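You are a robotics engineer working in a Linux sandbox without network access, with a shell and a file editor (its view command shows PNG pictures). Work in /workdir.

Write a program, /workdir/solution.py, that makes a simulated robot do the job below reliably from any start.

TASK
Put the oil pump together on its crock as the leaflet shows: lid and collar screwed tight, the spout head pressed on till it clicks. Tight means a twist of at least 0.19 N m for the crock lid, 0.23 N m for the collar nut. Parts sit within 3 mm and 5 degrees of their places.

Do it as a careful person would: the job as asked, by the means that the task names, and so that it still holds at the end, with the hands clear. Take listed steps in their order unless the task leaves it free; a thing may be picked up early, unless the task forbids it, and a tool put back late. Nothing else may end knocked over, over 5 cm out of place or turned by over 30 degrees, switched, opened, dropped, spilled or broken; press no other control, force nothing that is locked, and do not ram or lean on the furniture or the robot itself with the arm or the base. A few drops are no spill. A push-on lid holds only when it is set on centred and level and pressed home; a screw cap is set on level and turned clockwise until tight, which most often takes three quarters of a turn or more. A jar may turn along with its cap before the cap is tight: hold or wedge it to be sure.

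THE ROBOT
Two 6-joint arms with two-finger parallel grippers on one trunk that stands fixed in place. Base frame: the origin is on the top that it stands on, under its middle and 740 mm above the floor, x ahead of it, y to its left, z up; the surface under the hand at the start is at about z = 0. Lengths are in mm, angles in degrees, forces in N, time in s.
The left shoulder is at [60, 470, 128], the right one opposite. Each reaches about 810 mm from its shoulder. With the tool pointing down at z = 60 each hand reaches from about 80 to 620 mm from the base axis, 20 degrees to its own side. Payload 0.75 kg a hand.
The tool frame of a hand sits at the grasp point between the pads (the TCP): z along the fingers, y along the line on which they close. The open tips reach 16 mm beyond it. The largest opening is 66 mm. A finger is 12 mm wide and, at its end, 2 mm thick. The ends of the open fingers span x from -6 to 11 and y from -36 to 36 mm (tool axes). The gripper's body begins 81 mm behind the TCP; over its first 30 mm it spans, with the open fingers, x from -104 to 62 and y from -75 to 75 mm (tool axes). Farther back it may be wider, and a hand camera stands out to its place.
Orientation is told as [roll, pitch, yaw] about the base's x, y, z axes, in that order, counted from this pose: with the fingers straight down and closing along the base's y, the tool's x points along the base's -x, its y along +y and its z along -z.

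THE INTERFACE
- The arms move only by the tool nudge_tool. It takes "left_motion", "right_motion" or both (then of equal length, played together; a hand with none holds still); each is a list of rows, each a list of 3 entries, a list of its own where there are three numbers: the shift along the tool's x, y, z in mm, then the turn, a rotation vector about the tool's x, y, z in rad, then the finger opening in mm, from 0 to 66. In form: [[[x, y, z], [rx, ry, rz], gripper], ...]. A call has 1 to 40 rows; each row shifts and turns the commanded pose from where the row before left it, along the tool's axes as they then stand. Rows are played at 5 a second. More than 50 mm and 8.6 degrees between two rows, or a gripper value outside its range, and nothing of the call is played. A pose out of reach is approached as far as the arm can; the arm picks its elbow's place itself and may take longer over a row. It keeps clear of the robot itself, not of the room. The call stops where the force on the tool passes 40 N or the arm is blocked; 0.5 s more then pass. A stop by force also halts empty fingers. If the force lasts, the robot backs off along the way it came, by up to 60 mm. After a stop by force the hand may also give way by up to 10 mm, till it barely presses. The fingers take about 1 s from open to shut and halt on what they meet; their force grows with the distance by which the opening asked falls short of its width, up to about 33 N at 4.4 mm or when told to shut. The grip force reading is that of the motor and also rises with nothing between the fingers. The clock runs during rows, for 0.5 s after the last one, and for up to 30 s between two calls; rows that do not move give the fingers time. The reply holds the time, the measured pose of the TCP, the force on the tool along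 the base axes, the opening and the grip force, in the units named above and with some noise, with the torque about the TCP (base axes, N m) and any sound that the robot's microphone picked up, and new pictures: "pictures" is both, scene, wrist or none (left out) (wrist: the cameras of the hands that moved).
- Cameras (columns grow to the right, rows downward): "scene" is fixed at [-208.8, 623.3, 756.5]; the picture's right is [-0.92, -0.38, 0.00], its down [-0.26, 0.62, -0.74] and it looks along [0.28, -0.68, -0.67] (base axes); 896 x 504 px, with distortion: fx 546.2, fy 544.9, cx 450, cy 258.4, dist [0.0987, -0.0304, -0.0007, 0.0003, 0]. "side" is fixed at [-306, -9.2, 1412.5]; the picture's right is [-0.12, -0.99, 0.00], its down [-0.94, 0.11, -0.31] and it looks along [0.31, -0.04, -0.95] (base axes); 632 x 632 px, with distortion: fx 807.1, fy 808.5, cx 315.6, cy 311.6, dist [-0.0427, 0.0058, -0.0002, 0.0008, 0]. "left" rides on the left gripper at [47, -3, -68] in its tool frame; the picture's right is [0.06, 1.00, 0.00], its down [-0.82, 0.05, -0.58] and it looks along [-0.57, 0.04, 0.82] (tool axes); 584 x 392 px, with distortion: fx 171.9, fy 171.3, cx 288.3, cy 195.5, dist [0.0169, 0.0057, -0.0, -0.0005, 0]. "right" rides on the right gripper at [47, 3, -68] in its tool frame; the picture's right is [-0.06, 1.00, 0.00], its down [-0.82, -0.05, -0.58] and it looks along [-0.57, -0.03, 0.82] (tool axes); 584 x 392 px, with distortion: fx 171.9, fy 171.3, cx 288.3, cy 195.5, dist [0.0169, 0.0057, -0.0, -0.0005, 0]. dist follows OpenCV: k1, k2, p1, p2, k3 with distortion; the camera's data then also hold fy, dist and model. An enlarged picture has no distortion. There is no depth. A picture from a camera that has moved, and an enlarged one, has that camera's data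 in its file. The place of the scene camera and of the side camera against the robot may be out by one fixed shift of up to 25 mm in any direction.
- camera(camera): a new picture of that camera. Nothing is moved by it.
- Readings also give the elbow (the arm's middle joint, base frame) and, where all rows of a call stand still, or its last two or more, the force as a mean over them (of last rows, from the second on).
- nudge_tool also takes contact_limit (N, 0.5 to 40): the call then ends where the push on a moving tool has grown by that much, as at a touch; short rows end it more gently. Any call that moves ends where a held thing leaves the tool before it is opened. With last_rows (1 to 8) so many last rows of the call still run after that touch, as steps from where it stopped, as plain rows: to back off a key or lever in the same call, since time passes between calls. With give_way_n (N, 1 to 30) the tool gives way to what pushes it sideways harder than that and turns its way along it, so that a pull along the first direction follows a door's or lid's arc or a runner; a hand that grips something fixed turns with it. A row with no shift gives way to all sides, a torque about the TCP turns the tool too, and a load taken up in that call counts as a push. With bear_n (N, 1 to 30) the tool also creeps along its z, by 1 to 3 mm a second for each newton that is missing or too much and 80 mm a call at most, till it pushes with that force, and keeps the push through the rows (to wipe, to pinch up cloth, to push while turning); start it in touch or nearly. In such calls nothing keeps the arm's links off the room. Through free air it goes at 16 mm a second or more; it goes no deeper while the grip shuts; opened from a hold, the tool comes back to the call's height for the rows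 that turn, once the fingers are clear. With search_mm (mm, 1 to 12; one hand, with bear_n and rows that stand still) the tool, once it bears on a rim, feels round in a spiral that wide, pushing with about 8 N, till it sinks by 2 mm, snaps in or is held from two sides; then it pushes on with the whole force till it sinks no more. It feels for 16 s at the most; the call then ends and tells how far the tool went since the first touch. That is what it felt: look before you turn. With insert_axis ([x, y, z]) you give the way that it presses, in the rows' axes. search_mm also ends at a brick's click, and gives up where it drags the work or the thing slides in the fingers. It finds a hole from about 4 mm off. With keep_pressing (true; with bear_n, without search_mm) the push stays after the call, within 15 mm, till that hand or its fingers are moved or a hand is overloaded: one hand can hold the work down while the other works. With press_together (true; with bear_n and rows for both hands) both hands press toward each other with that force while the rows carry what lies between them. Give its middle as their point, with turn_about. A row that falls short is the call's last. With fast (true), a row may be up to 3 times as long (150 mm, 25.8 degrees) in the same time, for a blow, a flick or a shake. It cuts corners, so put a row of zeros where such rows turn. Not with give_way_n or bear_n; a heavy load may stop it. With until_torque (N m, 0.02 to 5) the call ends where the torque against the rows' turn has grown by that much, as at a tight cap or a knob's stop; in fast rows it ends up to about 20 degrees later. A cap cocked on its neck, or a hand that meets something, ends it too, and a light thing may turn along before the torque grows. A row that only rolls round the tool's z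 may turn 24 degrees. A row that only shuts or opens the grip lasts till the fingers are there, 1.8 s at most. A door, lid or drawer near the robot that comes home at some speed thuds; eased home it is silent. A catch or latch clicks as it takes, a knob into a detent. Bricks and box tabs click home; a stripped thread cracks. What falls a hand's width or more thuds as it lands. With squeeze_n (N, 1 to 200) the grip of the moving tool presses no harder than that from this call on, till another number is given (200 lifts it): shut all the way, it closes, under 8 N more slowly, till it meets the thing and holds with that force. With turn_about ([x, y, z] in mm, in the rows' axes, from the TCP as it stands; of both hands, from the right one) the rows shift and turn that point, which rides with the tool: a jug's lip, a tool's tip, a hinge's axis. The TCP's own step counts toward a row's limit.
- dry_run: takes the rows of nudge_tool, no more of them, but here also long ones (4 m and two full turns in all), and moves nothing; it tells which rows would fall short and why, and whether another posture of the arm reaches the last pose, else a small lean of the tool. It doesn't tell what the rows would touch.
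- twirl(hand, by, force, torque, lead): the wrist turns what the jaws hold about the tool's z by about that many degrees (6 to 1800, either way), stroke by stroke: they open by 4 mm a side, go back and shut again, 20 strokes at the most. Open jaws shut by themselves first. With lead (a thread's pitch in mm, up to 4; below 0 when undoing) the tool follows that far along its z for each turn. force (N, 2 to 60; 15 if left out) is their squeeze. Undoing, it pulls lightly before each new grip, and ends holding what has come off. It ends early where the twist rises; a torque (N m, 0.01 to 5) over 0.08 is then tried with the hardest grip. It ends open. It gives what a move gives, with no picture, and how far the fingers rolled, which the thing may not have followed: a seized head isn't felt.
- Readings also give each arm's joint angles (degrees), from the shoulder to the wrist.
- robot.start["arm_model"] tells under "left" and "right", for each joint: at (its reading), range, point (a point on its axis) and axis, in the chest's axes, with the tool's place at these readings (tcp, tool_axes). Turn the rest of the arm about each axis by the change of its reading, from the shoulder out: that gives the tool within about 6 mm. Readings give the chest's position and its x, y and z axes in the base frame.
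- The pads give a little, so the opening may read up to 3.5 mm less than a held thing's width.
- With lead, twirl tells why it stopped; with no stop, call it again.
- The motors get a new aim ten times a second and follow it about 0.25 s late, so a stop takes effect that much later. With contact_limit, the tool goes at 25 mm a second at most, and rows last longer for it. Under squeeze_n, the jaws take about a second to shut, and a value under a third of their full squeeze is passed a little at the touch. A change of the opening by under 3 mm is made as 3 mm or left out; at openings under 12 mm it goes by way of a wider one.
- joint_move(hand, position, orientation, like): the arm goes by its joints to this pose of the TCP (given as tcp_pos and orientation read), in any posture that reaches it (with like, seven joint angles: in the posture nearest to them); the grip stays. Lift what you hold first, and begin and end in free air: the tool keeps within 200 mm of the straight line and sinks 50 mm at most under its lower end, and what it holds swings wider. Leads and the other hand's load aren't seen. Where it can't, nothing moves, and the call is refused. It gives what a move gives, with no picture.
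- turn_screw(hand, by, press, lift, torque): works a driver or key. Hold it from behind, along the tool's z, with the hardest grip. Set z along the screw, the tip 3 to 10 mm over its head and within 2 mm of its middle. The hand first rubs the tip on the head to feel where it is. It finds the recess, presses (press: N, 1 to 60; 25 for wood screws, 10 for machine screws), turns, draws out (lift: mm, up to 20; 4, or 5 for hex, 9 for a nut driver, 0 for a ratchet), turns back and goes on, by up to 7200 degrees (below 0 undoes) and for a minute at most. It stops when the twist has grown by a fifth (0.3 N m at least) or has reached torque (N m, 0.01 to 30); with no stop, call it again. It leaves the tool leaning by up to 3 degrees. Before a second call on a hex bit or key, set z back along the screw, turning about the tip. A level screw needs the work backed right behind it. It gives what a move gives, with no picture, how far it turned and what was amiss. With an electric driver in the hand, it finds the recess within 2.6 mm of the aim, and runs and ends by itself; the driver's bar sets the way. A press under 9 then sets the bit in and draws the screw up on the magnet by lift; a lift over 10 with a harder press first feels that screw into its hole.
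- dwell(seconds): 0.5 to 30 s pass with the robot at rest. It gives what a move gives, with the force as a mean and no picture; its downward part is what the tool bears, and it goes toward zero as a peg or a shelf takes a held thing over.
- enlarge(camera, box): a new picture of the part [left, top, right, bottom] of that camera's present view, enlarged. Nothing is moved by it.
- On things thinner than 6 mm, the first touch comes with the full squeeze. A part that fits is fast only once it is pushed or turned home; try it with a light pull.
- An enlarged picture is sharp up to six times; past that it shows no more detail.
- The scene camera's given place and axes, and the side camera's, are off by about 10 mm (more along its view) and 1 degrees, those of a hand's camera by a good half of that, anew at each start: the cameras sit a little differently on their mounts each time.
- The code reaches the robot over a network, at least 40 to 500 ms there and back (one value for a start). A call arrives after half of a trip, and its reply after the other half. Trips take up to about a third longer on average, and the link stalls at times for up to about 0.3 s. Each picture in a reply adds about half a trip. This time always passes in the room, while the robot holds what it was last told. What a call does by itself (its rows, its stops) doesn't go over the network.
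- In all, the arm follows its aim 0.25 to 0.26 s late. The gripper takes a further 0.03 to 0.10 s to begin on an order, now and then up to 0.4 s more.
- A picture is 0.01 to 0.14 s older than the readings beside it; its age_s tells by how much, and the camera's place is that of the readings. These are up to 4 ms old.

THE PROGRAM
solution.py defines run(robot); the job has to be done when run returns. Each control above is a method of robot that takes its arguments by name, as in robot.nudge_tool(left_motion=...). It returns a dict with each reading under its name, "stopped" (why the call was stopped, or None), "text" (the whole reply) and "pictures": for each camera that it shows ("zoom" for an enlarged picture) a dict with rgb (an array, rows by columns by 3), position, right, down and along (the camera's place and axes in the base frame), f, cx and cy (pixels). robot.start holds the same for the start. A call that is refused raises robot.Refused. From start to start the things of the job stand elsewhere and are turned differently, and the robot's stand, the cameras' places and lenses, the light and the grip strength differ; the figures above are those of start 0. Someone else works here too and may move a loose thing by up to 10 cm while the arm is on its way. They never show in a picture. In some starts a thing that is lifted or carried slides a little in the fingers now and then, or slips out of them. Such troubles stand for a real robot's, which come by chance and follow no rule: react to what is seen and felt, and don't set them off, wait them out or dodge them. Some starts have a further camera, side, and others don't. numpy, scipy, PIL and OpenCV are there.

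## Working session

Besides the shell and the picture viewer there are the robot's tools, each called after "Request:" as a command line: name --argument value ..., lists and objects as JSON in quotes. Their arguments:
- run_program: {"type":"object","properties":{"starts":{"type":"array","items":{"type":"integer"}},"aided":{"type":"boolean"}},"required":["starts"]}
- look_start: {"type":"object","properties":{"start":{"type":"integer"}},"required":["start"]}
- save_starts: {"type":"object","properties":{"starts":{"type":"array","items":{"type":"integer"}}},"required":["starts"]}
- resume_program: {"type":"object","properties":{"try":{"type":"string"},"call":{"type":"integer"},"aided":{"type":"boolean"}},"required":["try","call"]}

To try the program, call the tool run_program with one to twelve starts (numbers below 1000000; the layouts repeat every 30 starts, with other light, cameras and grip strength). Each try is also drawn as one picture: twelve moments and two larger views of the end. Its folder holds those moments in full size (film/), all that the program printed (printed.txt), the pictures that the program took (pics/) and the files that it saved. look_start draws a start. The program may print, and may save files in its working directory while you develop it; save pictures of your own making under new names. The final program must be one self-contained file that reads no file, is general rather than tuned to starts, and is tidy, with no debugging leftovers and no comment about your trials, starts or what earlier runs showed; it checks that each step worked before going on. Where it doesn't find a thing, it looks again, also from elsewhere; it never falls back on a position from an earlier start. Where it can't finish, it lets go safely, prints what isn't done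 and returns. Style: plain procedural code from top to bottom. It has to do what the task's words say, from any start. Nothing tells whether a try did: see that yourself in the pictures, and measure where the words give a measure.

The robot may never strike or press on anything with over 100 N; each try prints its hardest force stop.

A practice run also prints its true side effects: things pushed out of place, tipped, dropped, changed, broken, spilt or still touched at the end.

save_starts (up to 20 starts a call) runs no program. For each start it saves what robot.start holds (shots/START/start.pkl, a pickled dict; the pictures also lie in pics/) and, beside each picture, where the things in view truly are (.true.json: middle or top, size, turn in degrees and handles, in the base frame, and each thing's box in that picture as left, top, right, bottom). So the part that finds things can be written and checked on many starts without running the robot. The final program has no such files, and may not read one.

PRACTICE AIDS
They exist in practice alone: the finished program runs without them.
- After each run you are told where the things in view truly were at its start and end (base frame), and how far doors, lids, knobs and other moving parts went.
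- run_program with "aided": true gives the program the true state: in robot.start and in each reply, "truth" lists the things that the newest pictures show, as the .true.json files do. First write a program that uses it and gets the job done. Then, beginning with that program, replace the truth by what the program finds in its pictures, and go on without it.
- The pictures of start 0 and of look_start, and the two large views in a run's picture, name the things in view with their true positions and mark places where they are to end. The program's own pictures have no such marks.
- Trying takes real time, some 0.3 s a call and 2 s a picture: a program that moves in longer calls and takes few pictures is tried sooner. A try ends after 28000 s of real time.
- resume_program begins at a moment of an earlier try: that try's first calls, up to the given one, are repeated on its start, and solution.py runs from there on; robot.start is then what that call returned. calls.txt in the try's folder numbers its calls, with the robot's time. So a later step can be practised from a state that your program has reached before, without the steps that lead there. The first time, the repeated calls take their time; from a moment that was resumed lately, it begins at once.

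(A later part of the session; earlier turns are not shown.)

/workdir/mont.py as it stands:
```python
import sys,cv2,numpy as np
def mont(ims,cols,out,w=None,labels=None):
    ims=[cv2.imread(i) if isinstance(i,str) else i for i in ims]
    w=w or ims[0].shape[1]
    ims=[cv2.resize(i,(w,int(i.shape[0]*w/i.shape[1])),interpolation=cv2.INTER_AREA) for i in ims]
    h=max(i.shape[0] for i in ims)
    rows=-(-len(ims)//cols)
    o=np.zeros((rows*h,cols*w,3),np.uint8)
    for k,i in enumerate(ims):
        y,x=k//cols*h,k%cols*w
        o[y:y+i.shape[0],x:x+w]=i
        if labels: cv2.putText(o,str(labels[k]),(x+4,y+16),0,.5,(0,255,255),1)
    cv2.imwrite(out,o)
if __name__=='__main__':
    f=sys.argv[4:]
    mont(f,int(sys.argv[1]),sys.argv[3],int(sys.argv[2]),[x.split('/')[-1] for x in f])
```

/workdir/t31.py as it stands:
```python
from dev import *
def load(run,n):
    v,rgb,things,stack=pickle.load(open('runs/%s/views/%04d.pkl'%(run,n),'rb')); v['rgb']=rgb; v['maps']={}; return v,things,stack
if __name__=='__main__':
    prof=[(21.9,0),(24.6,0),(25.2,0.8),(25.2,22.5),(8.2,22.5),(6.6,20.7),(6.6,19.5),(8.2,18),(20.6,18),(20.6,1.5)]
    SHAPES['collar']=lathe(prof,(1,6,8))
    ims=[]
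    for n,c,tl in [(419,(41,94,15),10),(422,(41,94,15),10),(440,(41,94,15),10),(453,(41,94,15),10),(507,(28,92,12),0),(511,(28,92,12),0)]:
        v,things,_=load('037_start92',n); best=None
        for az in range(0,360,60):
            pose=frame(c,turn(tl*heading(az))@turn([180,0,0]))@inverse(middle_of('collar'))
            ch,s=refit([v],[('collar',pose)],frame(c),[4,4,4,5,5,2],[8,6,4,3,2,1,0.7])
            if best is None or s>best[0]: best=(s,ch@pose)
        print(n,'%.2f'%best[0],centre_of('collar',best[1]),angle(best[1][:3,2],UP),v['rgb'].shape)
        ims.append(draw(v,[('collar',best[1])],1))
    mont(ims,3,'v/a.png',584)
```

```bash
cd /workdir && sed -n 1460,1860p solution.py
```

```text
    for detours in range(4):
        arm, plan = choose_grasp(world, name, detours)
        take(world, arm, name, plan)
        if plan["route"] == "straight":
            return arm
        put_down(world, arm, plan_rest(world, arm, name, plan["route"]))
    raise Mishap(f"the {name} can't be held as its place needs")


# ---------------------------------------------------------------- watching the stack of parts on the crock

def mouth_for(world, name):
    """The middle of the top of what a part goes into or over."""
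    return top_of(STEPS[name][1], world["things"][STEPS[name][1]])


def on_axis(world, height):
    """The point of the crock's axis at this height above its foot."""
    return world["things"]["crock"][:3, 3] + height * UP


def seat_of(world, name):
    return frame(on_axis(world, STEPS[name][0]), turn([0, 0, SPOUT_YAW]))


def showing(world, but=None):
    """The things of the stack that can be seen, with their poses."""
    return [(name, world["things"][name]) for name in world["stack"] if name not in (*INSIDE, but)]


def move_stack(world, change):
    for name in world["stack"]:
        world["things"][name] = change @ world["things"][name]


def fit_stack(world, view, reaches, hiders=(), toppings=((),)):
    """Moves the stack to where a view shows it, with the best suited of these further parts; tells whether it does."""
    fits = []
    for shift in [TOOL] + [frame(0.8 * reaches[0] * heading(degrees)) for degrees in range(0, 360, 90)]:
        for topping in toppings:
            parts = [(name, shift @ pose) for name, pose in [*showing(world), *topping]]
            change, support = refit([view], parts, parts[0][1], [0.01] * 3 + [reaches[0]] * 2 + [2], reaches, hiders)
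            fits.append((change @ shift, support))
        change, support = max(fits, key=lambda fit: fit[1])
        if support > 0.62:
            break
    if support > 0.48:
        move_stack(world, change)
        world["last seen"]["crock"] = on_axis(world, 0)
    return support > 0.48


def see_stack(world, arm, newcomer=None):
    """Finds the stack with an empty hand; gives the picture. A newcomer is a part that may be on top of it."""
    things, before = world["things"], world["last seen"]["crock"]
    for guess in guesses(world, "lid" if "lid" in world["stack"] else "crock", before):
        move_stack(world, frame(np.r_[guess[:2, 3], 1] - on_axis(world, 0)))
        toppings = [[(newcomer, shifted(seat_of(world, newcomer), over * UP))] for over in (0, 8) if newcomer]
        go_over(world, arm, on_axis(world, 0), 215, short=20)
        view = look_at(world, arm, np.vstack([around(*thing, 12) for thing in sum(toppings, showing(world))]))
        if fit_stack(world, view, [12, 10, 8, 6, 4, 2, 1], (), [(), *toppings]):
            world["stack seen by"] = arm["name"]
            return view
        move_stack(world, frame(before - things["crock"][:3, 3]))
    raise Mishap("the crock is nowhere to be seen")


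def light_on_rings(view, pose, height, radii):
    """The brightness all round some circles about a thing's axis."""
    rings = [[radius * heading(degrees) + height * UP for degrees in ALL_ROUND] for radius in radii]
    return mean_over([view], "log", carry(pose, rings)).mean(-1)


def sign_in_barrel(world, arm, name):
    """Looks straight down the barrel; tells how clearly a part shows there, with 1 as the mark.

    The ball is light within a dark rim, where the empty seat is dark; the spring's top turn glints."""
    barrel = world["things"]["barrel"]
    over = top_of("barrel", barrel) + 65 * UP
    tool = tool_down(over, outward(arm, over) + 90 * arm["side"]) @ frame(arm["mount"][:3, 3] * [-1, -1, 0])
    travel(world, arm, tool)
    settle(world, arm, tool, TOOL, 2, 6)
    view = look_at(world, arm, around("barrel", barrel, 6))
    change, _ = refit([view], [("barrel", barrel)], barrel, [0.01] * 3 + [3, 3, 1], [4, 3, 2, 1], showing(world, "barrel"))
    flange = light_on_rings(view, change @ barrel, 120, np.arange(15.5, 18.5, 0.5))
    if np.ptp(np.percentile(flange[flange > 2.7], [4, 96])) > 0.3:
        raise Mishap("something sticks out of the barrel")
    if name == "ball":
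        light = light_on_rings(view, change @ barrel, 12, np.arange(1, 13, 0.5))
        return (np.median(light[:7]) - np.percentile(light[12:], 10)) / 0.4
    light = light_on_rings(view, change @ barrel, 74, np.arange(7, 14, 0.25))
    return np.percentile((light[5:-5] - np.maximum(light[:-10], light[10:])).max(0), 75) / 0.3


def turned_to_tube(view, pose):
    """The pose of an upright spout head, turned to where the view shows its red tube."""
    ways = np.array([heading(degrees) for degrees in range(0, 360, 2)])
    spokes = pose[:3, 3] + 26 * UP + ways[:, None] * np.arange(34, 68, 3)[:, None]
    return frame(pose[:3, 3], turn([0, 0, bearing(mean_over([view], "red", spokes).mean(1) ** 4 @ ways)]))


def is_on_stack(world, arm, name):
    """Looks whether a part is on the stack, at its seat or above it; if so, notes its pose.

    The white barrel shows few edges, so its flange must also stand out from the dark lid."""
    things, stack = world["things"], world["stack"]
    if name in stack:
        stack.remove(name)
    view = see_stack(world, arm, None if name in INSIDE else name)
    pose = seat_of(world, name)
    if name in INSIDE:
        there = sign_in_barrel(world, arm, name) > 1
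    else:
        pose = turned_to_tube(view, pose) if name == "spout" else pose
        poses = [shifted(pose, height * UP) for height in (0, 4, 8, max(things[name][2, 3] - pose[2, 3], 12))]
        fits = [(*refit([view], [(name, pose)], pose, [2, 2, 4, 1, 1, 4], reaches, showing(world)), pose)
                for pose in poses for reaches in ([4, 3, 2, 1, 0.5], [1.5, 1, 0.5])]
        change, support, pose = max(fits, key=lambda fit: fit[1] + 0.05 * (fit[2] is poses[0]))
        pose, there = change @ pose, support > SEEN_STACKED[name]
        if name == "barrel":
            flange, lid = light_on_rings(view, pose, 120, [16, 18]), light_on_rings(view, things["lid"], 18, [40, 45])
            there = there and np.median(flange) > np.median(lid) + 0.3
        if there:
            fit_stack(world, view, [2, 1], [(name, pose)])
    if there:
        things[name] = pose
        stack.append(name)
    return there


def off_seat(world, name):
    """How far a part of the stack is from its seat: a turn and a shift."""
    seat, pose = seat_of(world, name), world["things"][name]
    return np.r_[turn_of(turn_onto(UP, pose[:3, 2]))[:2], wrap(bearing(pose[:3, 0]) - SPOUT_YAW) * (name == "spout"),
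                 (pose - seat)[:3, 3]]


def is_home(world, name):
    error = off_seat(world, name)
    height = 1.5 if name == "spout" and not world["clicked"] else 7 if name == "rod" else 3.5
    return np.abs(error[:3]).max() < 4 and abs(error[5]) < height


# ---------------------------------------------------------------- setting parts on and making them fast

def aim(world, arm, name):
    """Brings the held part just over its opening, by looking at both together; gives its pose there."""
    load, things, base = arm["load"], world["things"], STEPS[name][1]
    things.update({part: seat_of(world, part) for part in world["stack"][1:]})
    price, goal = plan_entry(world, arm, name, load["held"])
    if price > HOPELESS:
        raise Mishap(f"the {name} sits badly in the fingers")
    travel(world, arm, shifted(beside(name, goal, load["held"]), 10 * UP) @ inverse(load["held"]))
    for first in (True, False, False, False, False):
        settle(world, arm, beside(name, goal, load["held"]) if first else goal, load["held"], 3 if first else 1, 3)
        view = look_at(world, arm, np.vstack([around(name, load_pose(arm), 6), around(*showing(world)[-1], 6)]))
        before = load["held"]
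        see_load(arm, view)
        hiders = [(name, load_pose(arm))]
        if first and not fit_stack(world, view, [5, 4, 3, 2, 1], hiders):
            world["stack seen by"] = None
            raise Mishap("the crock is not where it was")
        if first or name in ON_GREEN:
            deviations = [1.5, 1.5, 0.01, 0.5, 0.5, 1] if base == "rod" else [0.01] * 3 + [1, 1, 0.5]
            things[base] = refit([view], [(base, things[base])], things[base], deviations, [3, 2, 1, 0.5],
                                 hiders + showing(world, base))[0] @ things[base]
        goal = frame(mouth_for(world, name) + HOVER * UP, goal[:3, :3])
        slide = np.linalg.norm((load["held"] - before)[:3, 3])
        if not first and slide < 1.5:
            break
    if slide > 4:
        raise Mishap(f"the {name} does not keep still in the fingers")
    settle(world, arm, goal, load["held"], 0.5, 2)
    return goal


def lowest_pose(world, arm, name, goal):
    """The lowest pose on the crock's axis to which a held part can go with the fingers clear of the stack."""
    fingers = np.vstack([finger_points(arm["load"]["width"]), finger_points(arm["load"]["opening"])])
    for height in range(STEPS[name][0] + 4, 220):
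        pose = frame(on_axis(world, height), goal[:3, :3])
        points = carry(pose @ inverse(arm["load"]["held"]), fingers)
        if min(off_thing(points, *thing).min() for thing in showing(world)) > 4:
            break
    return pose


def insert(world, arm, name):
    """Lowers the held part into or over its opening as far as it goes; where it catches, aims anew."""
    for aside in [np.zeros(3)] * 2 + [1.2 * heading(degrees) for degrees in (0, 180, 90, 270)]:
        goal = shifted(aim(world, arm, name), aside)
        lowest, held = shifted(lowest_pose(world, arm, name, goal), aside), arm["load"]["held"]
        entered = shifted(goal, max(lowest[2, 3] - goal[2, 3], -HOVER - (28 if name == "collar" else 8)) * UP)
        if glide(world, arm, goal, entered, held, 2.5) and entered[2, 3] > lowest[2, 3] + 1:
            glide(world, arm, entered, lowest, held, 3 if name in TWIST else 5)
        if load_pose(arm)[2, 3] < max(mouth_for(world, name)[2] - STEPS[name][2], lowest[2, 3] + 4):
            return
        print(f"The {name} caught on its way in; aiming again.")
        rise(world, arm, goal[2, 3] + 8 - load_pose(arm)[2, 3])
    raise Mishap(f"the {name} does not go in")


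def grip_pose(name, position, yaw):
    """The tool's pose for holding an upright part from straight above."""
    height, depth, _, _ = PINCHES[name][0]
    return tool_down(position + (height + depth) * UP, yaw)


def regrip(world, arm, name, tool, clear):
    """Takes hold of a part of the stack, coming down to this pose of the tool from so far above it."""
    move(world, arm, backed(tool, clear + 4))
    settle(world, arm, backed(tool, clear), TOOL, 1.5, 3)
    glide(world, arm, backed(tool, clear), tool, TOOL, 3)
    settle(world, arm, tool, TOOL, 0.6, 1.2)
    set_grip(world, arm, 0, SQUEEZE[name])
    check_grip(arm, name, PINCHES[name][0][2])


def bear_down(world, arm, force, count):
    play(world, {arm["name"]: pause(arm, count)}, bear_n=force, insert_axis=(-true_tool(arm)[2, :3]).tolist())


def ease_off(world, arm, height):
    """Ends a push: takes the force off, opens the fingers and lifts the hand."""
    bear_down(world, arm, 1, 8)
    set_grip(world, arm, 66)
    lift_off(world, arm, height)


def screw(world, arm, degrees, **options):
    """Rolls the hand clockwise while it presses down; gives the twist against it and whether it was stopped."""
    count = int(np.ceil(degrees / 4))
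    rows = [row(step([0, 0, degrees / count, 0, 0, 0]), 0)] * count
    reply = play(world, {arm["name"]: rows + pause(arm, 1)}, **options)
    return -np.array(reply[arm["name"] + "_torque"]) @ true_tool(arm)[:3, 2], reply["stopped"]


def stroke_left(arm):
    return 168 + arm["side"] * arm["joints"][5]


def tighten(world, arm, wanted, force, floor):
    """Turns on in small steps, bearing down to keep the crock still; tells whether the twist came with the grip sound."""
    twists, begin = [0.0], true_tool(arm)
    while len(twists) < 16 and stroke_left(arm) > 3:
        twist, stopped = screw(world, arm, np.clip((wanted - twists[-1]) / 0.07, 1, 4), bear_n=force)
        twists.append(twist)
        if stopped or true_tool(arm)[2, 3] < floor or np.hypot(*miss(arm, begin, TOOL)[3:5]) > 3:
            break
        if np.mean(twists[-2:]) >= wanted:
            return True
        if len(twists) > 7 and np.mean(twists[-2:]) < np.mean(twists[-7:-5]) + 0.02:
            break
    return False


def screw_on(world, arm, name):
    """Screws a part that sits on its thread until it is tight.

    It is gripped anew whenever the wrist is wound up or the hand has strayed. The twist that the part turns freely with
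    stands for the wrist's own friction. The hand bears down less where the fingers slide, more where nothing holds."""
    over, clear, drags, force, margin = off_seat(world, name)[5], 30, [0.06], BEARING[name], 0.08
    floor = grip_pose(name, on_axis(world, STEPS[name][0] - 6), 0)[2, 3]
    for _ in range(12):
        position = on_axis(world, STEPS[name][0] + max(over, 0))
        tool = grip_pose(name, position, outward(arm, position) + 160)
        regrip(world, arm, name, tool, clear)
        tight, stroke = False, stroke_left(arm)
        while not tight and stroke_left(arm) > 20 and np.linalg.norm(miss(arm, tool, TOOL)[3:]) < 5:
            twist, stopped = screw(world, arm, min(stroke_left(arm) - 12, 52), bear_n=5, until_torque=0.1)
            drag, height = np.clip(np.median(drags), 0.03, 0.12), true_tool(arm)[2, 3]
            if stopped or twist > drag + 0.12:
                tight = tighten(world, arm, drag + TWIST[name] + margin, force, floor)
                force = np.clip(force + (-2 if height - true_tool(arm)[2, 3] > 2.5 else 2), 6, 18)
                margin = max(margin - 0.01, 0.04)
            else:
                drags.append(twist)
        over -= PITCH[name] * (stroke - stroke_left(arm)) / 360
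        drift = (true_tool(arm) - tool)[:3, 3] * [1, 1, 0]
        strayed = np.linalg.norm(drift) > 2.5
        move_stack(world, frame(strayed * drift))
        clear = 30 if tight or strayed else 6
        ease_off(world, arm, clear + 5)
        if tight:
            return
        if strayed:
            if not is_on_stack(world, arm, name):
                raise Mishap(f"the {name} came off its thread")
            over = off_seat(world, name)[5]
    raise Mishap(f"the {name} does not get tight")


def press_on(world, arm, name):
    """Presses the gripped part straight down and lets go: the spout head ever harder till it clicks, others lightly."""
    for force in range(8, 27, 3) if name == "spout" else (4, 6):
        if not world["clicked"]:
            bear_down(world, arm, force, 10)
    ease_off(world, arm, 35)


def set_straight(world, arm, name):
    """Takes hold of a part that sits badly on the stack and sets it straight."""
    pose = world["things"][name]
    yaw = SPOUT_YAW if name == "spout" else bearing(pose[:3, 0])
    grip = min((grip_pose(name, np.zeros(3), spin) for spin in (0, 180)), key=lambda grip: strain(arm, pose @ grip))
    regrip(world, arm, name, pose @ grip, 30)
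    straight = frame(np.r_[on_axis(world, 0)[:2], pose[2, 3]], turn([0, 0, yaw]))
    held = inverse(true_tool(arm)) @ pose
    if abs(wrap(yaw - bearing(pose[:3, 0]))) > 10:
        move(world, arm, straight @ inverse(held))
    settle(world, arm, straight, held, 0.7, 2)


# ---------------------------------------------------------------- the job

def explore(world):
    """Calibrates the arms and makes a first map of the table."""
    views = survey(world)
    calibrate(world, views)
    balance_colours(world, views)
    things = world["things"]
    middle = (things["blue"][:3, 3] + things["green"][:3, 3]) / 2
    things["leaflet"] = search(world, views, "leaflet", middle + [170, 0, 0], 200, {})[0]
    for hand, names in (("left", ON_BLUE), ("right", ON_GREEN)):
        maps = {}
        for name in names:
            things[name] = search(world, views_of(views, hand), name, things[BOARD_OF[hand]][:3, 3], 260, maps)[0]
    things["crock"] = search(world, views, "crock", middle, 200, {})[0]
    world["last seen"] = {name: centre_of(name, things[name]) for name in STEPS} | {"crock": middle * [1, 1, 0]}


def mount(world, name):
    """Does one step of the leaflet, or what is left of it."""
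    arm = arm_for(world, name, world["last seen"][name])
    at_stack = np.hypot(*(world["last seen"][name] - world["last seen"]["crock"])[:2]) < 50
    if not (at_stack and name in world["things"] and is_on_stack(world, arm, name)):
        if world["stack seen by"] != arm["name"]:
            see_stack(world, arm)
        arm = fetch(world, name)
        world["clicked"] = False
        insert(world, arm, name)
        if name == "spout":
            press_on(world, arm, unload(world, arm))
        else:
            let_go(world, arm)
        if not is_on_stack(world, arm, name):
            raise Mishap(f"the {name} did not stay where it was put")
    if name in TWIST or not is_home(world, name):
        if name in TWIST:
            screw_on(world, arm, name)
        else:
            set_straight(world, arm, name)
            press_on(world, arm, name)
        if not (is_on_stack(world, arm, name) and is_home(world, name)):
            raise Mishap(f"the {name} does not sit right")
    world["things"][name] = seat_of(world, name)


def back_off(world):
    """Gets both hands empty and clear of things."""
    for arm in world["arms"].values():
        if arm["load"]:
            rise(world, arm, 30)
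            put_down(world, arm, arm["load"]["home"])
        elif arm["grip"] < 66 or true_tool(arm)[2, 3] < 230:
            set_grip(world, arm, min(max(arm["grip"], arm["width"] + 16), 66))
            lift_off(world, arm, 35)


def retire(world):
    for arm in world["arms"].values():
        if arm["load"]:
            raise Mishap(f"the {arm['load']['name']} is still in the hand")
        park(world, arm)


def persist(world, task, *arguments):
    """Tries a task a few times, backing off after each mishap; tells whether it worked."""
    for count in range(6):
        try:
            if count:
                back_off(world)
            task(world, *arguments)
            return True
        except (Mishap, world["robot"].Refused) as mishap:
            print(f"Mishap: {mishap}.")
    return False


def new_world(robot):
    return {"robot": robot, "arms": {hand: make_arm(robot.start, hand) for hand in SIDE}, "things": {}, "last seen": {},
            "stack": ["crock"], "stack seen by": None, "tried": [], "clicked": False}


def run(robot):
    world, to_do = new_world(robot), list(STEPS)
    if persist(world, explore):
        while to_do and persist(world, mount, to_do[0]):
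            to_do.pop(0)
    persist(world, retire)
    print("Not done: " + ", ".join(to_do) + "." if to_do else "The pump is put together.")
```

```bash
cd /workdir && cat res.py; echo ------; cat full.py; echo ------; cat drop2.py; ls runs/043_start185 | head -40; cat runs/043_start185/printed.txt | head -30
```

```text
import sys
# usage: python res.py STEPS run/w_file ...   (STEPS: how many steps to go on for)
open('/workdir/solution.py','w').write('''import sys; sys.path.insert(0,'/workdir')
import dev, lib
from dev import *
FILES=%r
def run(robot):
    def gap(f):
        w=pickle.load(open('/workdir/runs/'+f+'.pkl','rb'))[0]
        return sum(np.linalg.norm(a['read'][:3,3]+a['bias']-robot.start[h+'_tcp_pos']) for h,a in w['arms'].items())
    f=min(FILES,key=gap); print(f,'%%.1f'%%gap(f)); hooks(); w=again(robot,'/workdir/runs/'+f+'.pkl')
    names=list(lib.STEPS); names=names[names.index(f.split('_')[-2]):][:%d]
    try:
        for n in names:
            if not lib.persist(w,lib.mount,n): print('FAILED',n); break
        lib.persist(w,lib.retire)
    except Exception: log(traceback.format_exc()); print(traceback.format_exc()[-900:])
'''%(sys.argv[2:],int(sys.argv[1])))
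------
import sys; sys.path.insert(0,'/workdir')
import dev, lib
from dev import *
def run(robot):
    hooks()
    try: lib.run(robot)
    except Exception: log(traceback.format_exc()); print(traceback.format_exc()[-900:])
------
import sys; sys.path.insert(0,'/workdir')
import dev, lib
from dev import *
ALWAYS=['rod','collar','spout']; POOL=['lid','lid','ball','spring']; PICK=1
def run(robot):
    hooks()
    w=lib.new_world(robot); rng=np.random.default_rng(int(abs(robot.start['left_force'][0]*1000+robot.start['left_tcp_pos'][0]*100+robot.start['right_tcp_pos'][1]*10)))
    chosen=ALWAYS+list(rng.choice(POOL,PICK,replace=False))
    try:
        lib.persist(w,lib.explore)
        def toss(w,name):
            if w['stack seen by'] is None: lib.see_stack(w,lib.arm_for(w,name,w['last seen'][name]))
            arm=lib.fetch(w,name); t=true_tool(arm); c=centre_of(name,load_pose(arm))
            up=raised(arm,t,t[2,3]+rng.uniform(70,150))
            for k in range(30):
                g=frame(up[:3,3],turn(rng.uniform(0,15 if name in('lid','ball') else 45)*heading(rng.uniform(0,360)))@up[:3,:3])
                if strain(arm,g)<10 and crowding(w['things'],g[None],BODY,20)[0]<3: break
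            else: g=up
            lib.move(w,arm,up,g,pace=25)
            lib.unload(w,arm); lib.set_grip(w,arm,66); w['robot'].dwell(seconds=2); lib.back_off(w)
        for name in STEPS:
            if name in chosen:
                if not lib.persist(w,toss,name): print('TOSS FAILED',name)
                w['robot'].camera(camera='scene'); T=w['robot'].T[name]; print('--',name,'dropped',T['centre'],'tilt',T['tilt'],'call',N[0])
            if not lib.persist(w,lib.mount,name): print('FAILED',name); break
        else: print('DONE')
        lib.persist(w,lib.retire)
    except Exception: log(traceback.format_exc()); print(traceback.format_exc()[-900:])
calls.txt
film
film.png
pics
plays.pkl
printed.txt
s
solution.py
trace.txt
views
w_lid_118.pkl
w_lid_175.pkl
w_lid_232.pkl
w_lid_288.pkl
w_lid_34.pkl
w_lid_60.pkl
Mishap: the lid slipped out of the fingers.
Mishap: the lid is nowhere to be seen.
Mishap: the lid is nowhere to be seen.
Mishap: the lid is nowhere to be seen.
Mishap: the lid is nowhere to be seen.
Mishap: the lid is nowhere to be seen.
Not done: lid, barrel, ball, spring, rod, collar, spout.
```

```bash
cd /workdir && python res.py 1 043_start185/w_lid_60 && cat solution.py && cat dev.py | head -120
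```

```text
import sys; sys.path.insert(0,'/workdir')
import dev, lib
from dev import *
FILES=['043_start185/w_lid_60']
def run(robot):
    def gap(f):
        w=pickle.load(open('/workdir/runs/'+f+'.pkl','rb'))[0]
        return sum(np.linalg.norm(a['read'][:3,3]+a['bias']-robot.start[h+'_tcp_pos']) for h,a in w['arms'].items())
    f=min(FILES,key=gap); print(f,'%.1f'%gap(f)); hooks(); w=again(robot,'/workdir/runs/'+f+'.pkl')
    names=list(lib.STEPS); names=names[names.index(f.split('_')[-2]):][:1]
    try:
        for n in names:
            if not lib.persist(w,lib.mount,n): print('FAILED',n); break
        lib.persist(w,lib.retire)
    except Exception: log(traceback.format_exc()); print(traceback.format_exc()[-900:])
import sys,pickle,time,os,traceback
sys.path.insert(0,'/workdir')
import lib
from lib import *
from mont import mont
np.set_printoptions(suppress=True,linewidth=220,precision=1,legacy='1.25')
NAMES={'crock lid':'lid','collar nut':'collar','spout head':'spout','pump barrel':'barrel','valve ball':'ball','pump spring':'spring','piston rod':'rod','stoneware crock':'crock','blue drying board':'blue','green drying board':'green'}
LOG=open('trace.txt','w') if '/runs/' in os.getcwd() else sys.stdout
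N=[0]; SPY=[False]; Q=[False]; BEST={}
def log(*a): print('[%d]'%N[0],*a,file=LOG,flush=True)
def short(r): return ' | '.join(l for l in r['text'].split('\n') if not l.startswith(('left_','right_','chest','clock','truth','left joints allow','right joints allow')))[:400]
class Spy:
    def __init__(s,robot):
        s.robot=robot; s.start=robot.start; s.Refused=robot.Refused; s.T={}; s.eat(robot.start); s.scene=(robot.start.get('pictures') or {}).get('scene'); s.seen=set()
    def eat(s,r):
        for t in r.get('truth',[]) or []: s.T[NAMES.get(t['name'],t['name'])]=t
    def __getattr__(s,n):
        f=getattr(s.robot,n)
        def g(**k):
            r=f(**k); N[0]+=1; s.eat(r); s.last=r
            if n=='nudge_tool':
                t=short(r)
                if r['stopped'] or any(x in t for x in('heard','short','reach','clear')): log('   !!',r['stopped'],t)
            return r
        return g
def keep(world,name):
    spy=world['robot']; pickle.dump(({k:v for k,v in world.items() if k!='robot'},spy.T,spy.scene,N[0]),open(name+'.pkl','wb')); log('KEPT',name)
def again(robot,path):
    w,T,scene,N[0]=pickle.load(open(path,'rb')); w.setdefault('clicked',False); w['tried']=[t if isinstance(t,tuple) else (t,4) for t in w['tried']]; spy=Spy(robot); spy.T={**T,**spy.T}; spy.scene=scene; w['robot']=spy
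    if 'left_tcp_pos' in robot.start:
        for a in w['arms'].values(): note_readings(a,robot.start)
    return w
def draw(v,items,gamma=.7):
    im=(255*(v['rgb']/255)**gamma).astype(np.uint8)[...,::-1].copy()
    for n,pose in items:
        A=inverse(eye_pose(v))@pose; eye=inverse(A)[:3,3]
        P=outline(SHAPES[n],eye,max(.5,7*np.linalg.norm(eye)/v['focal'][0]))[0]; L=carry(A,P)
        for u in project(v,L[L[:,2]>10]):
            if np.abs(u).max()<5000: cv2.circle(im,tuple(np.round(u*16).astype(int)),12,(255,0,255),-1,cv2.LINE_AA,4)
    return im
def peek(w,at,z=4):
    spy=w['robot']; v=make_view(spy.scene); u=project(v,carry(inverse(v['given']),np.array(at,float))); W,H=896/z,504/z
    x,y=np.clip(u[0]-W/2,0,896-W),np.clip(u[1]-H/2,0,504-H)
    r=spy.enlarge(camera='scene',box=[int(x),int(y),int(x+W),int(y+H)]); os.makedirs('s',exist_ok=True); cv2.imwrite('s/%04d.jpg'%N[0],r['pictures']['zoom']['rgb'][...,::-1])
def tr(w,*names):
    for n in names:
        t=w['robot'].T.get(n)
        if t: log('  truth',n,t['centre'],'yaw',t['yaw'],'tilt',t['tilt'],t['foot_top_z'],{k:v for k,v in t.items() if k not in('name','centre','yaw','tilt','foot_top_z','size','box')})
def hook(name):
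    def deco(f):
        old=getattr(lib,name); new=lambda *a,**k:f(old,*a,**k); setattr(lib,name,new); globals()[name]=new
    return deco
def hooks():
    os.makedirs('s',exist_ok=True); os.makedirs('views',exist_ok=True); PL=open('plays.pkl','wb')
    @hook('look')
    def _(old,w,arm,box):
        v=old(w,arm,box); v['n']=N[0]; v['items']={}
        pickle.dump((dict(v,rgb=None,maps={}),v['rgb'],dict(w['things']),list(w['stack'])),open('views/%04d.pkl'%N[0],'wb')); return v
    @hook('refit')
    def _(old,views,parts,about,dev,reaches,hiders=()):
        c,s=old(views,parts,about,dev,reaches,hiders)
        if len(views)==1:
            v=views[0]; key=(v['n'],parts[-1][0],len(parts))
            if s<BEST.get(key,0):
                if not Q[0]: log('  (fit)',key[1],step_of(inverse(about)@c@about),'%.2f'%s)
                return c,s
            BEST[key]=s; v['items'].update({n:c@p for n,p in parts}); im=draw(v,v['items'].items()); cv2.putText(im,str(v['n']),(4,16),0,.5,(0,0,255),1); cv2.imwrite('s/%04d.jpg'%v['n'],im)
            log('  fit','+'.join(n for n,p in parts),step_of(inverse(about)@c@about),'%.2f'%s,'at',(c@parts[-1][1])[:3,3])
        return c,s
    @hook('fit_resting')
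    def _(old,w,views,name,pose,reaches):
        s,p=old(w,views,name,pose,reaches)
        if len(views)<=3: log('  score',name,len(views),'%.2f'%s,p[:3,3],'tilt %.0f'%angle(p[:3,2],UP),'sunk %.1f'%(100*misplaced(w,name,p)))
        return s,p
    @hook('fit_coil')
    def _(old,w,v,near):
        s,p=old(w,v,near); log('  coil %.2f'%s,centre_of('spring',p),'tilt %.0f yaw %.0f'%(angle(p[:3,2],UP),bearing(p[:3,2])))
        if s>.6: cv2.imwrite('s/%04dc.jpg'%v['n'],draw(v,[('spring',p)]))
        return s,p
    @hook('plan_grasp')
    def _(old,w,arm,name,d):
        t=time.process_time(); o=old(w,arm,name,d)
        if 'tool' not in o: log('plan',name,arm['name'],'NONE'); return o
        log('plan',name,arm['name'],'price %.1f'%o['price'],o['route'],'depth %.0f'%carry(o['held'],o['height']*UP)[2],'lean %.0f'%angle(o['held'][:3,2],-UP),'tilt %.0f'%angle(o['tool'][:3,2],-UP),o['height'],o['opening'],reading_for(arm,o['tool']),'%.1fs'%(time.process_time()-t)); return o
    J=[]
    @hook('jog')
    def _(old,w,arm,change):
        r=old(w,arm,change); J.append((true_tool(arm),arm['force'].copy())); return r
    @hook('settle')
    def _(old,w,arm,goal,held,across,along):
        J.clear(); m=miss(arm,goal,held)
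        try: old(w,arm,goal,held,across,along)
        finally: log('  settle',len(J),m[3:],'->',miss(arm,goal,held))
    @hook('glide')
    def _(old,w,arm,begin,end,held,stride):
        J.clear(); ok=old(w,arm,begin,end,held,stride); way=end[:3,3]-begin[:3,3]; n=max(1,int(np.ceil(np.linalg.norm(way)/stride))); lag=[];lat=[]
        for k,(T,F) in enumerate(J[:n]):
            d=begin[:3,3]+way*(k+1)/n-(T@held)[:3,3]; lag.append(d@unit(way)); lat.append(np.linalg.norm(d-lag[-1]*unit(way)))
        log('  glide',ok,'%.0f->%.0f now %.1f'%(begin[2,3],end[2,3],(true_tool(arm)@held)[2,3]),'lag',np.array(lag),'lat %.1f'%max(lat),'Fz',[int(F[2]) for T,F in J]); return ok
    @hook('set_grip')
    def _(old,w,arm,opening,*a):
        old(w,arm,opening,*a); log('  grip',opening,'->',arm['width'],w['robot'].last[arm['name']+'_grasp_force'])
    @hook('screw')
    def _(old,w,arm,deg,**k):
        j=arm['joints'][5]; t,s=old(w,arm,deg,**k); log('  screw %.1f did %.1f twist %.2f'%(deg,j-arm['joints'][5],t),true_tool(arm)[:3,3],'F',arm['force'],'Tq',np.round(w['robot'].last[arm['name']+'_torque'],2).tolist())
        if SPY[0] and 'truth' in w['robot'].last:
            w['robot'].eat(w['robot'].robot.camera(camera=arm['name'])); N[0]+=1; T=w['robot'].T; log('     yaws',*['%s %s'%(n,T[n]['yaw']) for n in('crock','lid','collar') if n in T],T['crock']['centre'][:2])
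        return t,s
    @hook('mount')
    def _(old,w,name):
        keep(w,'w_%s_%d'%(name,N[0])); log('=====',name)
        try: old(w,name)
        except Exception as e: log('  EXC',repr(e)); raise
        finally: tr(w,name,'crock')
    @hook('is_on_stack')
    def _(old,w,arm,name):
        Q[0]=name=='spout'; r=old(w,arm,name); Q[0]=False; log('  on_stack',name,r,off_seat(w,name)); tr(w,name); return r
    @hook('sign_in_barrel')
    def _(old,w,arm,name):
        r=old(w,arm,name); log('  bore %s %.2f'%(name,r)); return r
```

Request:
resume_program --try "043_start185" --call 60 --aided true

```text
start 185: the program ran to its end; ended at 278 s after 80 calls; force stops 0; side effects: none; picture: runs/047_start185/film.png
truly, at the start (base frame, mm): pump barrel middle [27.0, -328.0, 68.0], turned 167.0 degrees; valve ball middle [15.0, -154.0, 9.0], turned 102.0 degrees; pump spring middle [237.0, -151.0, 26.0], turned 72.0 degrees; piston rod middle [79.0, -298.0, 56.0], turned -92.0 degrees; crock lid middle [177.0, 220.0, 31.0], turned -90.0 degrees; collar nut middle [218.0, 107.0, 17.0], turned 53.0 degrees; spout head middle [5.0, 273.0, 25.0], turned -113.0 degrees; oil pump leaflet middle [378.0, 11.0, 133.0], turned -90.0 degrees; stoneware crock middle [137.0, -20.0, 54.0], turned -90.0 degrees; blue drying board middle [117.0, 220.0, 4.0], turned -90.0 degrees; green drying board middle [130.0, -260.0, 15.0], turned -92.0 degrees
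truly, at the end (base frame, mm): pump barrel middle [27.0, -328.0, 68.0], turned 167.0 degrees; valve ball middle [15.0, -154.0, 9.0], turned 102.0 degrees; pump spring middle [217.0, -186.0, 20.0], turned -161.0 degrees; piston rod middle [79.0, -298.0, 56.0], turned -92.0 degrees; crock lid middle [263.0, -82.0, 30.0], turned -152.0 degrees; collar nut middle [218.0, 107.0, 17.0], turned 53.0 degrees; spout head middle [5.0, 273.0, 25.0], turned -113.0 degrees; green drying board middle [130.0, -260.0, 15.0], turned -92.0 degrees; blue drying board middle [117.0, 220.0, 4.0], turned -90.0 degrees; napkin middle [312.0, -571.0, 16.0], its own corners [[353.0, -603.0, 1.0], [301.0, -662.0, 16.0], [208.0, -541.0, 1.0], [410.0, -445.0, 1.0]], 34% lying open; stoneware crock middle [137.0, -20.0, 54.0], turned -90.0 degrees; oil pump leaflet middle [379.0, 11.0, 133.0], turned -90.0 degrees
043_start185/w_lid_60 0.2
Mishap: there is no room to grasp the lid.
Mishap: there is no room to grasp the lid.
Mishap: there is no room to grasp the lid.
Mishap: there is no room to grasp the lid.
Mishap: there is no room to grasp the lid.
Mishap: there is no room to grasp the lid.
FAILED lid
```

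```bash
cd /workdir && grep -v "fit\b" runs/047_start185/trace.txt | head -70; cat t50.py
```

```text
[60] KEPT w_lid_60
[60] ===== lid
[66]   score lid 3 0.38 [274.2 -89.8  -2.5] tilt 13 sunk 13.4
[66]   score lid 3 0.49 [267.7 -78.8  32.5] tilt 22 sunk 13.3
[66]   score lid 3 0.51 [267.7 -80.7  34.6] tilt 53 sunk 5.7
[66]   score lid 3 0.50 [265.5 -77.5  37.9] tilt 43 sunk 3.4
[66]   score lid 3 0.35 [220.5 -75.1  62. ] tilt 97 sunk 9.3
[66]   score lid 3 0.53 [265.4 -72.9  43.2] tilt 105 sunk 10.5
[66]   score lid 3 0.88 [260.4 -70.7  49.2] tilt 138 sunk 1.9
[66]   score lid 3 0.68 [269.3 -75.7  44.5] tilt 148 sunk 4.9
[68]   score lid 1 1.05 [262.  -70.9  48.5] tilt 137 sunk 1.2
[68]   score lid 1 1.05 [262.  -70.9  48.5] tilt 137 sunk 1.2
[68] plan lid left NONE
[70] plan lid right price 146.5 tipped depth 47 lean 90 tilt 59 9 42 [ 47.8   5.7 141.  121.   34.2 -84.1] 0.5s
[74]   score lid 1 0.91 [259.9 -72.7  47.7] tilt 137 sunk 0.2
[74]   score lid 1 0.98 [259.7 -72.5  47.6] tilt 138 sunk 0.2
[74] plan lid right NONE
[74]   EXC Mishap('there is no room to grasp the lid')
[74]   truth lid [263.0, -82.0, 30.0] yaw -152.0 tilt 138 [-30.0, 90.0] {}
[74]   truth crock [137.0, -20.0, 54.0] yaw -90.0 tilt 0 [0.0, 108.0] {}
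[75]   grip 66 -> 66.0 0.1
[76]   lift_off 35 from 210.0 by 35.0
[76] KEPT w_lid_76
[76] ===== lid
[81]   score lid 1 1.05 [262.1 -70.8  48.9] tilt 137 sunk 1.5
[81]   score lid 1 0.76 [262.  -77.1  38. ] tilt 140 sunk 9.7
[81] plan lid left NONE
[83] plan lid right price 146.9 tipped depth 47 lean 90 tilt 59 9 42 [ 47.8   5.7 140.9 120.8  34.2 -83.9] 0.5s
[87]   score lid 1 0.98 [259.9 -72.9  47.4] tilt 139 sunk 0.0
[87]   score lid 1 0.89 [259.9 -72.8  51.8] tilt 137 sunk 4.3
[87] plan lid right NONE
[87]   EXC Mishap('there is no room to grasp the lid')
[87]   truth lid [263.0, -82.0, 30.0] yaw -152.0 tilt 138 [-30.0, 90.0] {}
[87]   truth crock [137.0, -20.0, 54.0] yaw -90.0 tilt 0 [0.0, 108.0] {}
[88]   grip 66 -> 66.0 0.1
[89]   lift_off 35 from 212.1 by 34.8
[89] KEPT w_lid_89
[89] ===== lid
[94]   score lid 1 1.06 [262.  -70.9  48.8] tilt 137 sunk 1.5
[94]   score lid 1 0.76 [261.6 -76.8  39.1] tilt 137 sunk 8.2
[94] plan lid left NONE
[96] plan lid right price 143.3 tipped depth 47 lean 90 tilt 59 9 42 [ 47.8   5.7 140.9 120.7  34.2 -83.8] 0.4s
[100]   score lid 1 0.89 [259.9 -73.1  47.8] tilt 137 sunk 0.3
[100]   score lid 1 0.97 [259.8 -72.9  47.8] tilt 139 sunk 0.3
[100] plan lid right NONE
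[100]   EXC Mishap('there is no room to grasp the lid')
[100]   truth lid [263.0, -82.0, 30.0] yaw -152.0 tilt 138 [-30.0, 90.0] {}
[100]   truth crock [137.0, -20.0, 54.0] yaw -90.0 tilt 0 [0.0, 108.0] {}
[101]   grip 66 -> 66.0 0.2
[102]   lift_off 35 from 210.1 by 35.8
[102] KEPT w_lid_102
[102] ===== lid
[107]   score lid 1 1.05 [261.9 -71.   48.7] tilt 137 sunk 1.3
[107]   score lid 1 0.75 [261.5 -76.8  38.6] tilt 137 sunk 8.6
[107] plan lid left NONE
[109] plan lid right price 145.8 tipped depth 47 lean 90 tilt 59 9 42 [ 47.8   5.7 140.9 120.6  34.2 -83.7] 0.5s
[113]   score lid 1 0.91 [259.9 -72.9  47.8] tilt 137 sunk 0.3
[113]   score lid 1 0.98 [259.8 -72.7  47.7] tilt 139 sunk 0.3
[113] plan lid right NONE
[113]   EXC Mishap('there is no room to grasp the lid')
[113]   truth lid [263.0, -82.0, 30.0] yaw -152.0 tilt 138 [-30.0, 90.0] {}
[113]   truth crock [137.0, -20.0, 54.0] yaw -90.0 tilt 0 [0.0, 108.0] {}
[114]   grip 66 -> 66.0 0.1
[115]   lift_off 35 from 211.9 by 34.1
[115] KEPT w_lid_115
[115] ===== lid
[120]   score lid 1 1.06 [262.  -70.8  49. ] tilt 137 sunk 1.6
[120]   score lid 1 0.75 [261.6 -76.8  39.1] tilt 138 sunk 8.1
[120] plan lid left NONE
[122] plan lid right price 144.3 tipped depth 47 lean 90 tilt 59 9 42 [ 47.7   5.6 140.9 120.4  34.2 -83.6] 0.5s
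from t31 import *
lib.can_reach=lambda *a:True
w,T,scene,n=pickle.load(open('runs/043_start185/w_lid_60.pkl','rb')); w['tried']=[]
import glob
ns=sorted(int(f[-8:-4]) for f in glob.glob('runs/043_start185/views/*.pkl')); print([k for k in ns if 58<k<75])
vs=[load('043_start185',k)[0] for k in (62,64,66)]
t=time.time(); P=search(w,vs,'lid',w['last seen']['lid'],180,{}); print(time.time()-t)
for p in P: print(centre_of('lid',p),angle(p[:3,2],UP),fit_resting(w,vs,'lid',p,[1.5])[0],misplaced(w,'lid',p))
v=load('043_start185',68)[0]; s,p=max(close_fits(w,v,'lid',P[0]),key=lambda f:f[0]); print(s,centre_of('lid',p),angle(p[:3,2],UP),bearing(p[:3,2]))
mont([draw(x,[('lid',P[0])]) for x in vs]+[draw(v,[('lid',p)])],2,'v/a.png',584)
w['things']['lid']=p
for a in w['arms'].values():
    o=plan_grasp(w,a,'lid',0); print(a['name'],o['price'],o.get('route'),o.get('height'), 'tool' in o and (angle(o['tool'][:3,2],-UP),reading_for(a,o['tool'])))
    print([(round(x['price']),x['height']) for x in grasp_options(w,a,'lid')[:10]])
```

View /workdir/runs/047_start185/film.png

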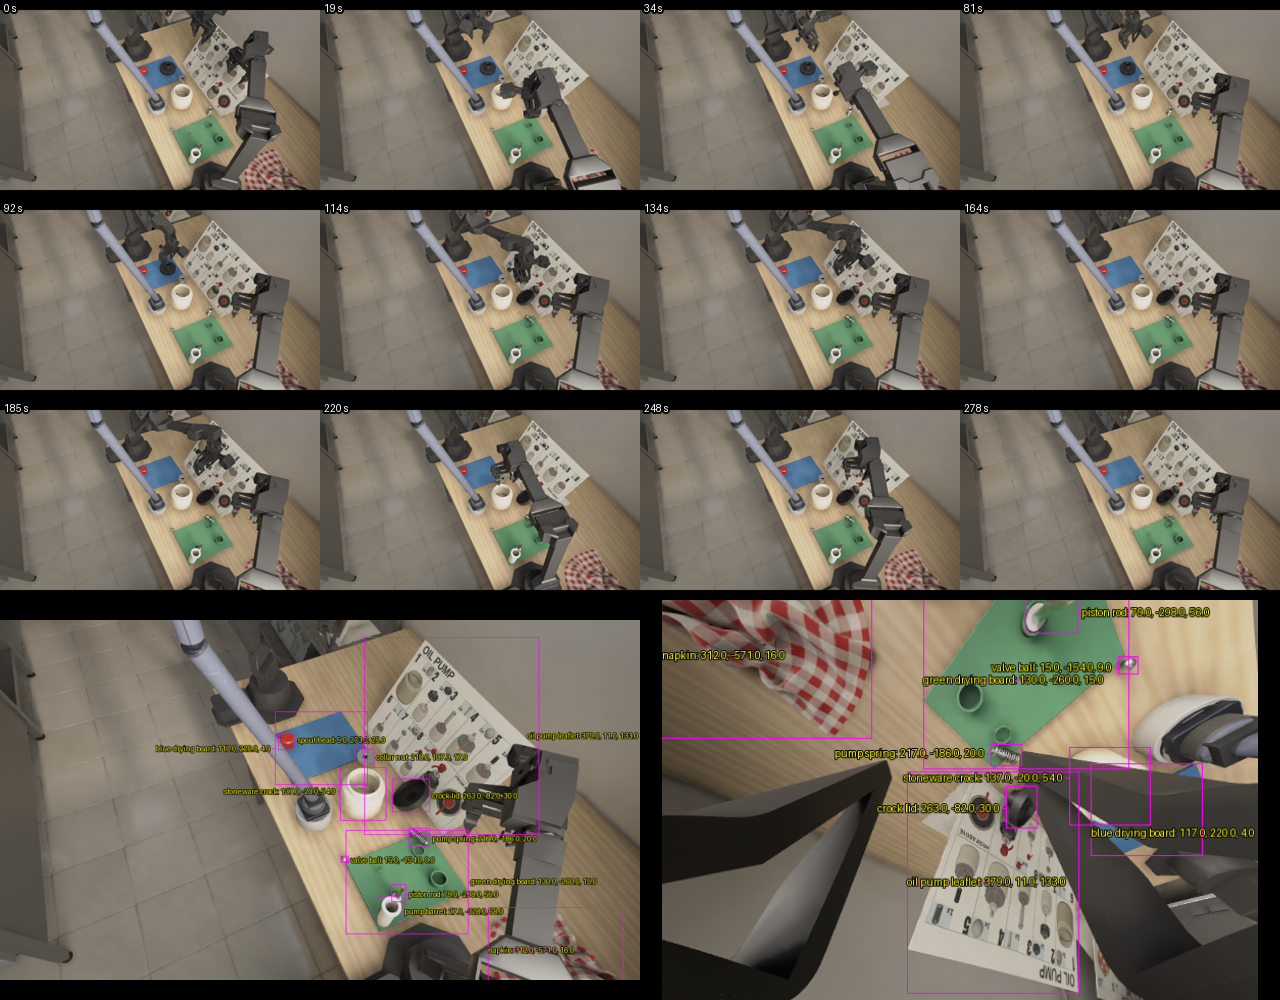

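```bash
cd /workdir && for d in runs/0[2-4]*; do if grep -q "slipped" $d/printed.txt 2>/dev/null; then echo "$d: $(grep -c . $d/printed.txt) | $(grep -E 'slipped' $d/printed.txt | tr '\n' ' ' | cut -c1-110) | $(tail -1 $d/printed.txt | cut -c1-60)"; fi; done; ls -d runs/0[2-4]* | wc -l; du -sh runs; df -h /workdir | tail -1
```

```text
runs/028_start5: 7 | Mishap: the spout slipped out of the fingers.  | Not done: spout.
runs/031_start5: 8 | Mishap: the spout slipped out of the fingers.  | FAILED spout
runs/034_start14: 2 | Mishap: the lid slipped out of the fingers.  | The pump is put together.
runs/034_start36: 3 | Mishap: the collar slipped out of the fingers.  | The pump is put together.
runs/036_start62: 3 | Mishap: the lid slipped out of the fingers.  | The pump is put together.
runs/037_start92: 7 | Mishap: the collar slipped out of the fingers. Mishap: the collar slipped out of the fingers.  | Not done: collar, spout.
runs/038_start127: 34 | Mishap: the collar slipped out of the fingers. Mishap: the collar slipped out of the fingers. Mishap: the spri | FAILED barrel
runs/038_start128: 40 | Mishap: the collar slipped out of the fingers.  | barrel held: est [  92.9 -281.7   89.2] tilt 90 true [100.0,
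runs/038_start131: 30 | Mishap: the rod slipped out of the fingers. Mishap: the spring slipped out of the fingers.  | barrel held: est [ 147.3 -294.3   81.5] tilt 88 true [141.0,
runs/038_start138: 33 | Mishap: the spring slipped out of the fingers.  | barrel held: est [  39.9 -309.7   76.5] tilt 84 true [40.0, 
runs/040_start160: 7 | Mishap: the collar slipped out of the fingers.  | DONE
runs/043_start185: 7 | Mishap: the lid slipped out of the fingers.  | Not done: lid, barrel, ball, spring, rod, collar, spout.
runs/044_start185: 3 | Mishap: the barrel slipped out of the fingers.  | The pump is put together.
runs/044_start194: 3 | Mishap: the barrel slipped out of the fingers. Mishap: the spring slipped out of the fingers.  | The pump is put together.
runs/044_start212: 3 | Mishap: the lid slipped out of the fingers.  | The pump is put together.
runs/045_start214: 5 | Mishap: the collar slipped out of the fingers.  | The pump is put together.
runs/045_start220: 3 | Mishap: the rod slipped out of the fingers.  | The pump is put together.
170
17G	runs
/dev/vda        252G   19G   63G  23% /
```

```bash
cd /workdir && sed -n 120,200p dev.py; cat pl.py; cat t31.py
```

```text
        r=old(w,arm,name); log('  bore %s %.2f'%(name,r)); return r
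    @hook('lift_off')
    def _(old,w,arm,h):
        z=true_tool(arm)[2,3]; old(w,arm,h); log('  lift_off',h,'from %.1f by %.1f'%(z,true_tool(arm)[2,3]-z))
    @hook('share_found')
    def _(old,s):
        r=old(s)
        if len(s)>30: log('  calibration support %.2f'%r)
        return r
    @hook('play')
    def _(old,w,rows,**k):
        b={h:(w['arms'][h]['joints'].copy(),w['arms'][h]['read'].copy(),w['arms'][h]['lag'].copy()) for h in rows}
        r=old(w,rows,**k)
        pickle.dump((N[0],rows,k,b,{h:(w['arms'][h]['joints'].copy(),w['arms'][h]['read'].copy(),w['arms'][h]['force'].copy()) for h in rows},r['stopped']),PL); PL.flush()
        if 'bear_n' in k and not any(any(x[1]) for x in list(rows.values())[0]):
            a=w['arms'][list(rows)[0]]; log('  bear',k['bear_n'],true_tool(a)[:3,3],a['force'],w['clicked'])
        return r
    @hook('new_world')
    def _(old,robot):
        w=old(robot); w['robot']=Spy(robot); return w
from dev import *
run,a,b=sys.argv[1],int(sys.argv[2]),int(sys.argv[3]); f=open(f'runs/{run}/plays.pkl','rb')
while True:
    try: n,rows,k,before,after,st=pickle.load(f)
    except EOFError: break
    if a<=n<=b:
        for h in rows: print(n,h,len(rows[h]),k,'row0',np.array(rows[h][0][0]),np.degrees(rows[h][0][1]),'| J',after[h][0],'P',after[h][1][:3,3],'F',after[h][2],st)
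from dev import *
def load(run,n):
    v,rgb,things,stack=pickle.load(open('runs/%s/views/%04d.pkl'%(run,n),'rb')); v['rgb']=rgb; v['maps']={}; return v,things,stack
if __name__=='__main__':
    prof=[(21.9,0),(24.6,0),(25.2,0.8),(25.2,22.5),(8.2,22.5),(6.6,20.7),(6.6,19.5),(8.2,18),(20.6,18),(20.6,1.5)]
    SHAPES['collar']=lathe(prof,(1,6,8))
    ims=[]
    for n,c,tl in [(419,(41,94,15),10),(422,(41,94,15),10),(440,(41,94,15),10),(453,(41,94,15),10),(507,(28,92,12),0),(511,(28,92,12),0)]:
        v,things,_=load('037_start92',n); best=None
        for az in range(0,360,60):
            pose=frame(c,turn(tl*heading(az))@turn([180,0,0]))@inverse(middle_of('collar'))
            ch,s=refit([v],[('collar',pose)],frame(c),[4,4,4,5,5,2],[8,6,4,3,2,1,0.7])
            if best is None or s>best[0]: best=(s,ch@pose)
        print(n,'%.2f'%best[0],centre_of('collar',best[1]),angle(best[1][:3,2],UP),v['rgb'].shape)
        ims.append(draw(v,[('collar',best[1])],1))
    mont(ims,3,'v/a.png',584)
```

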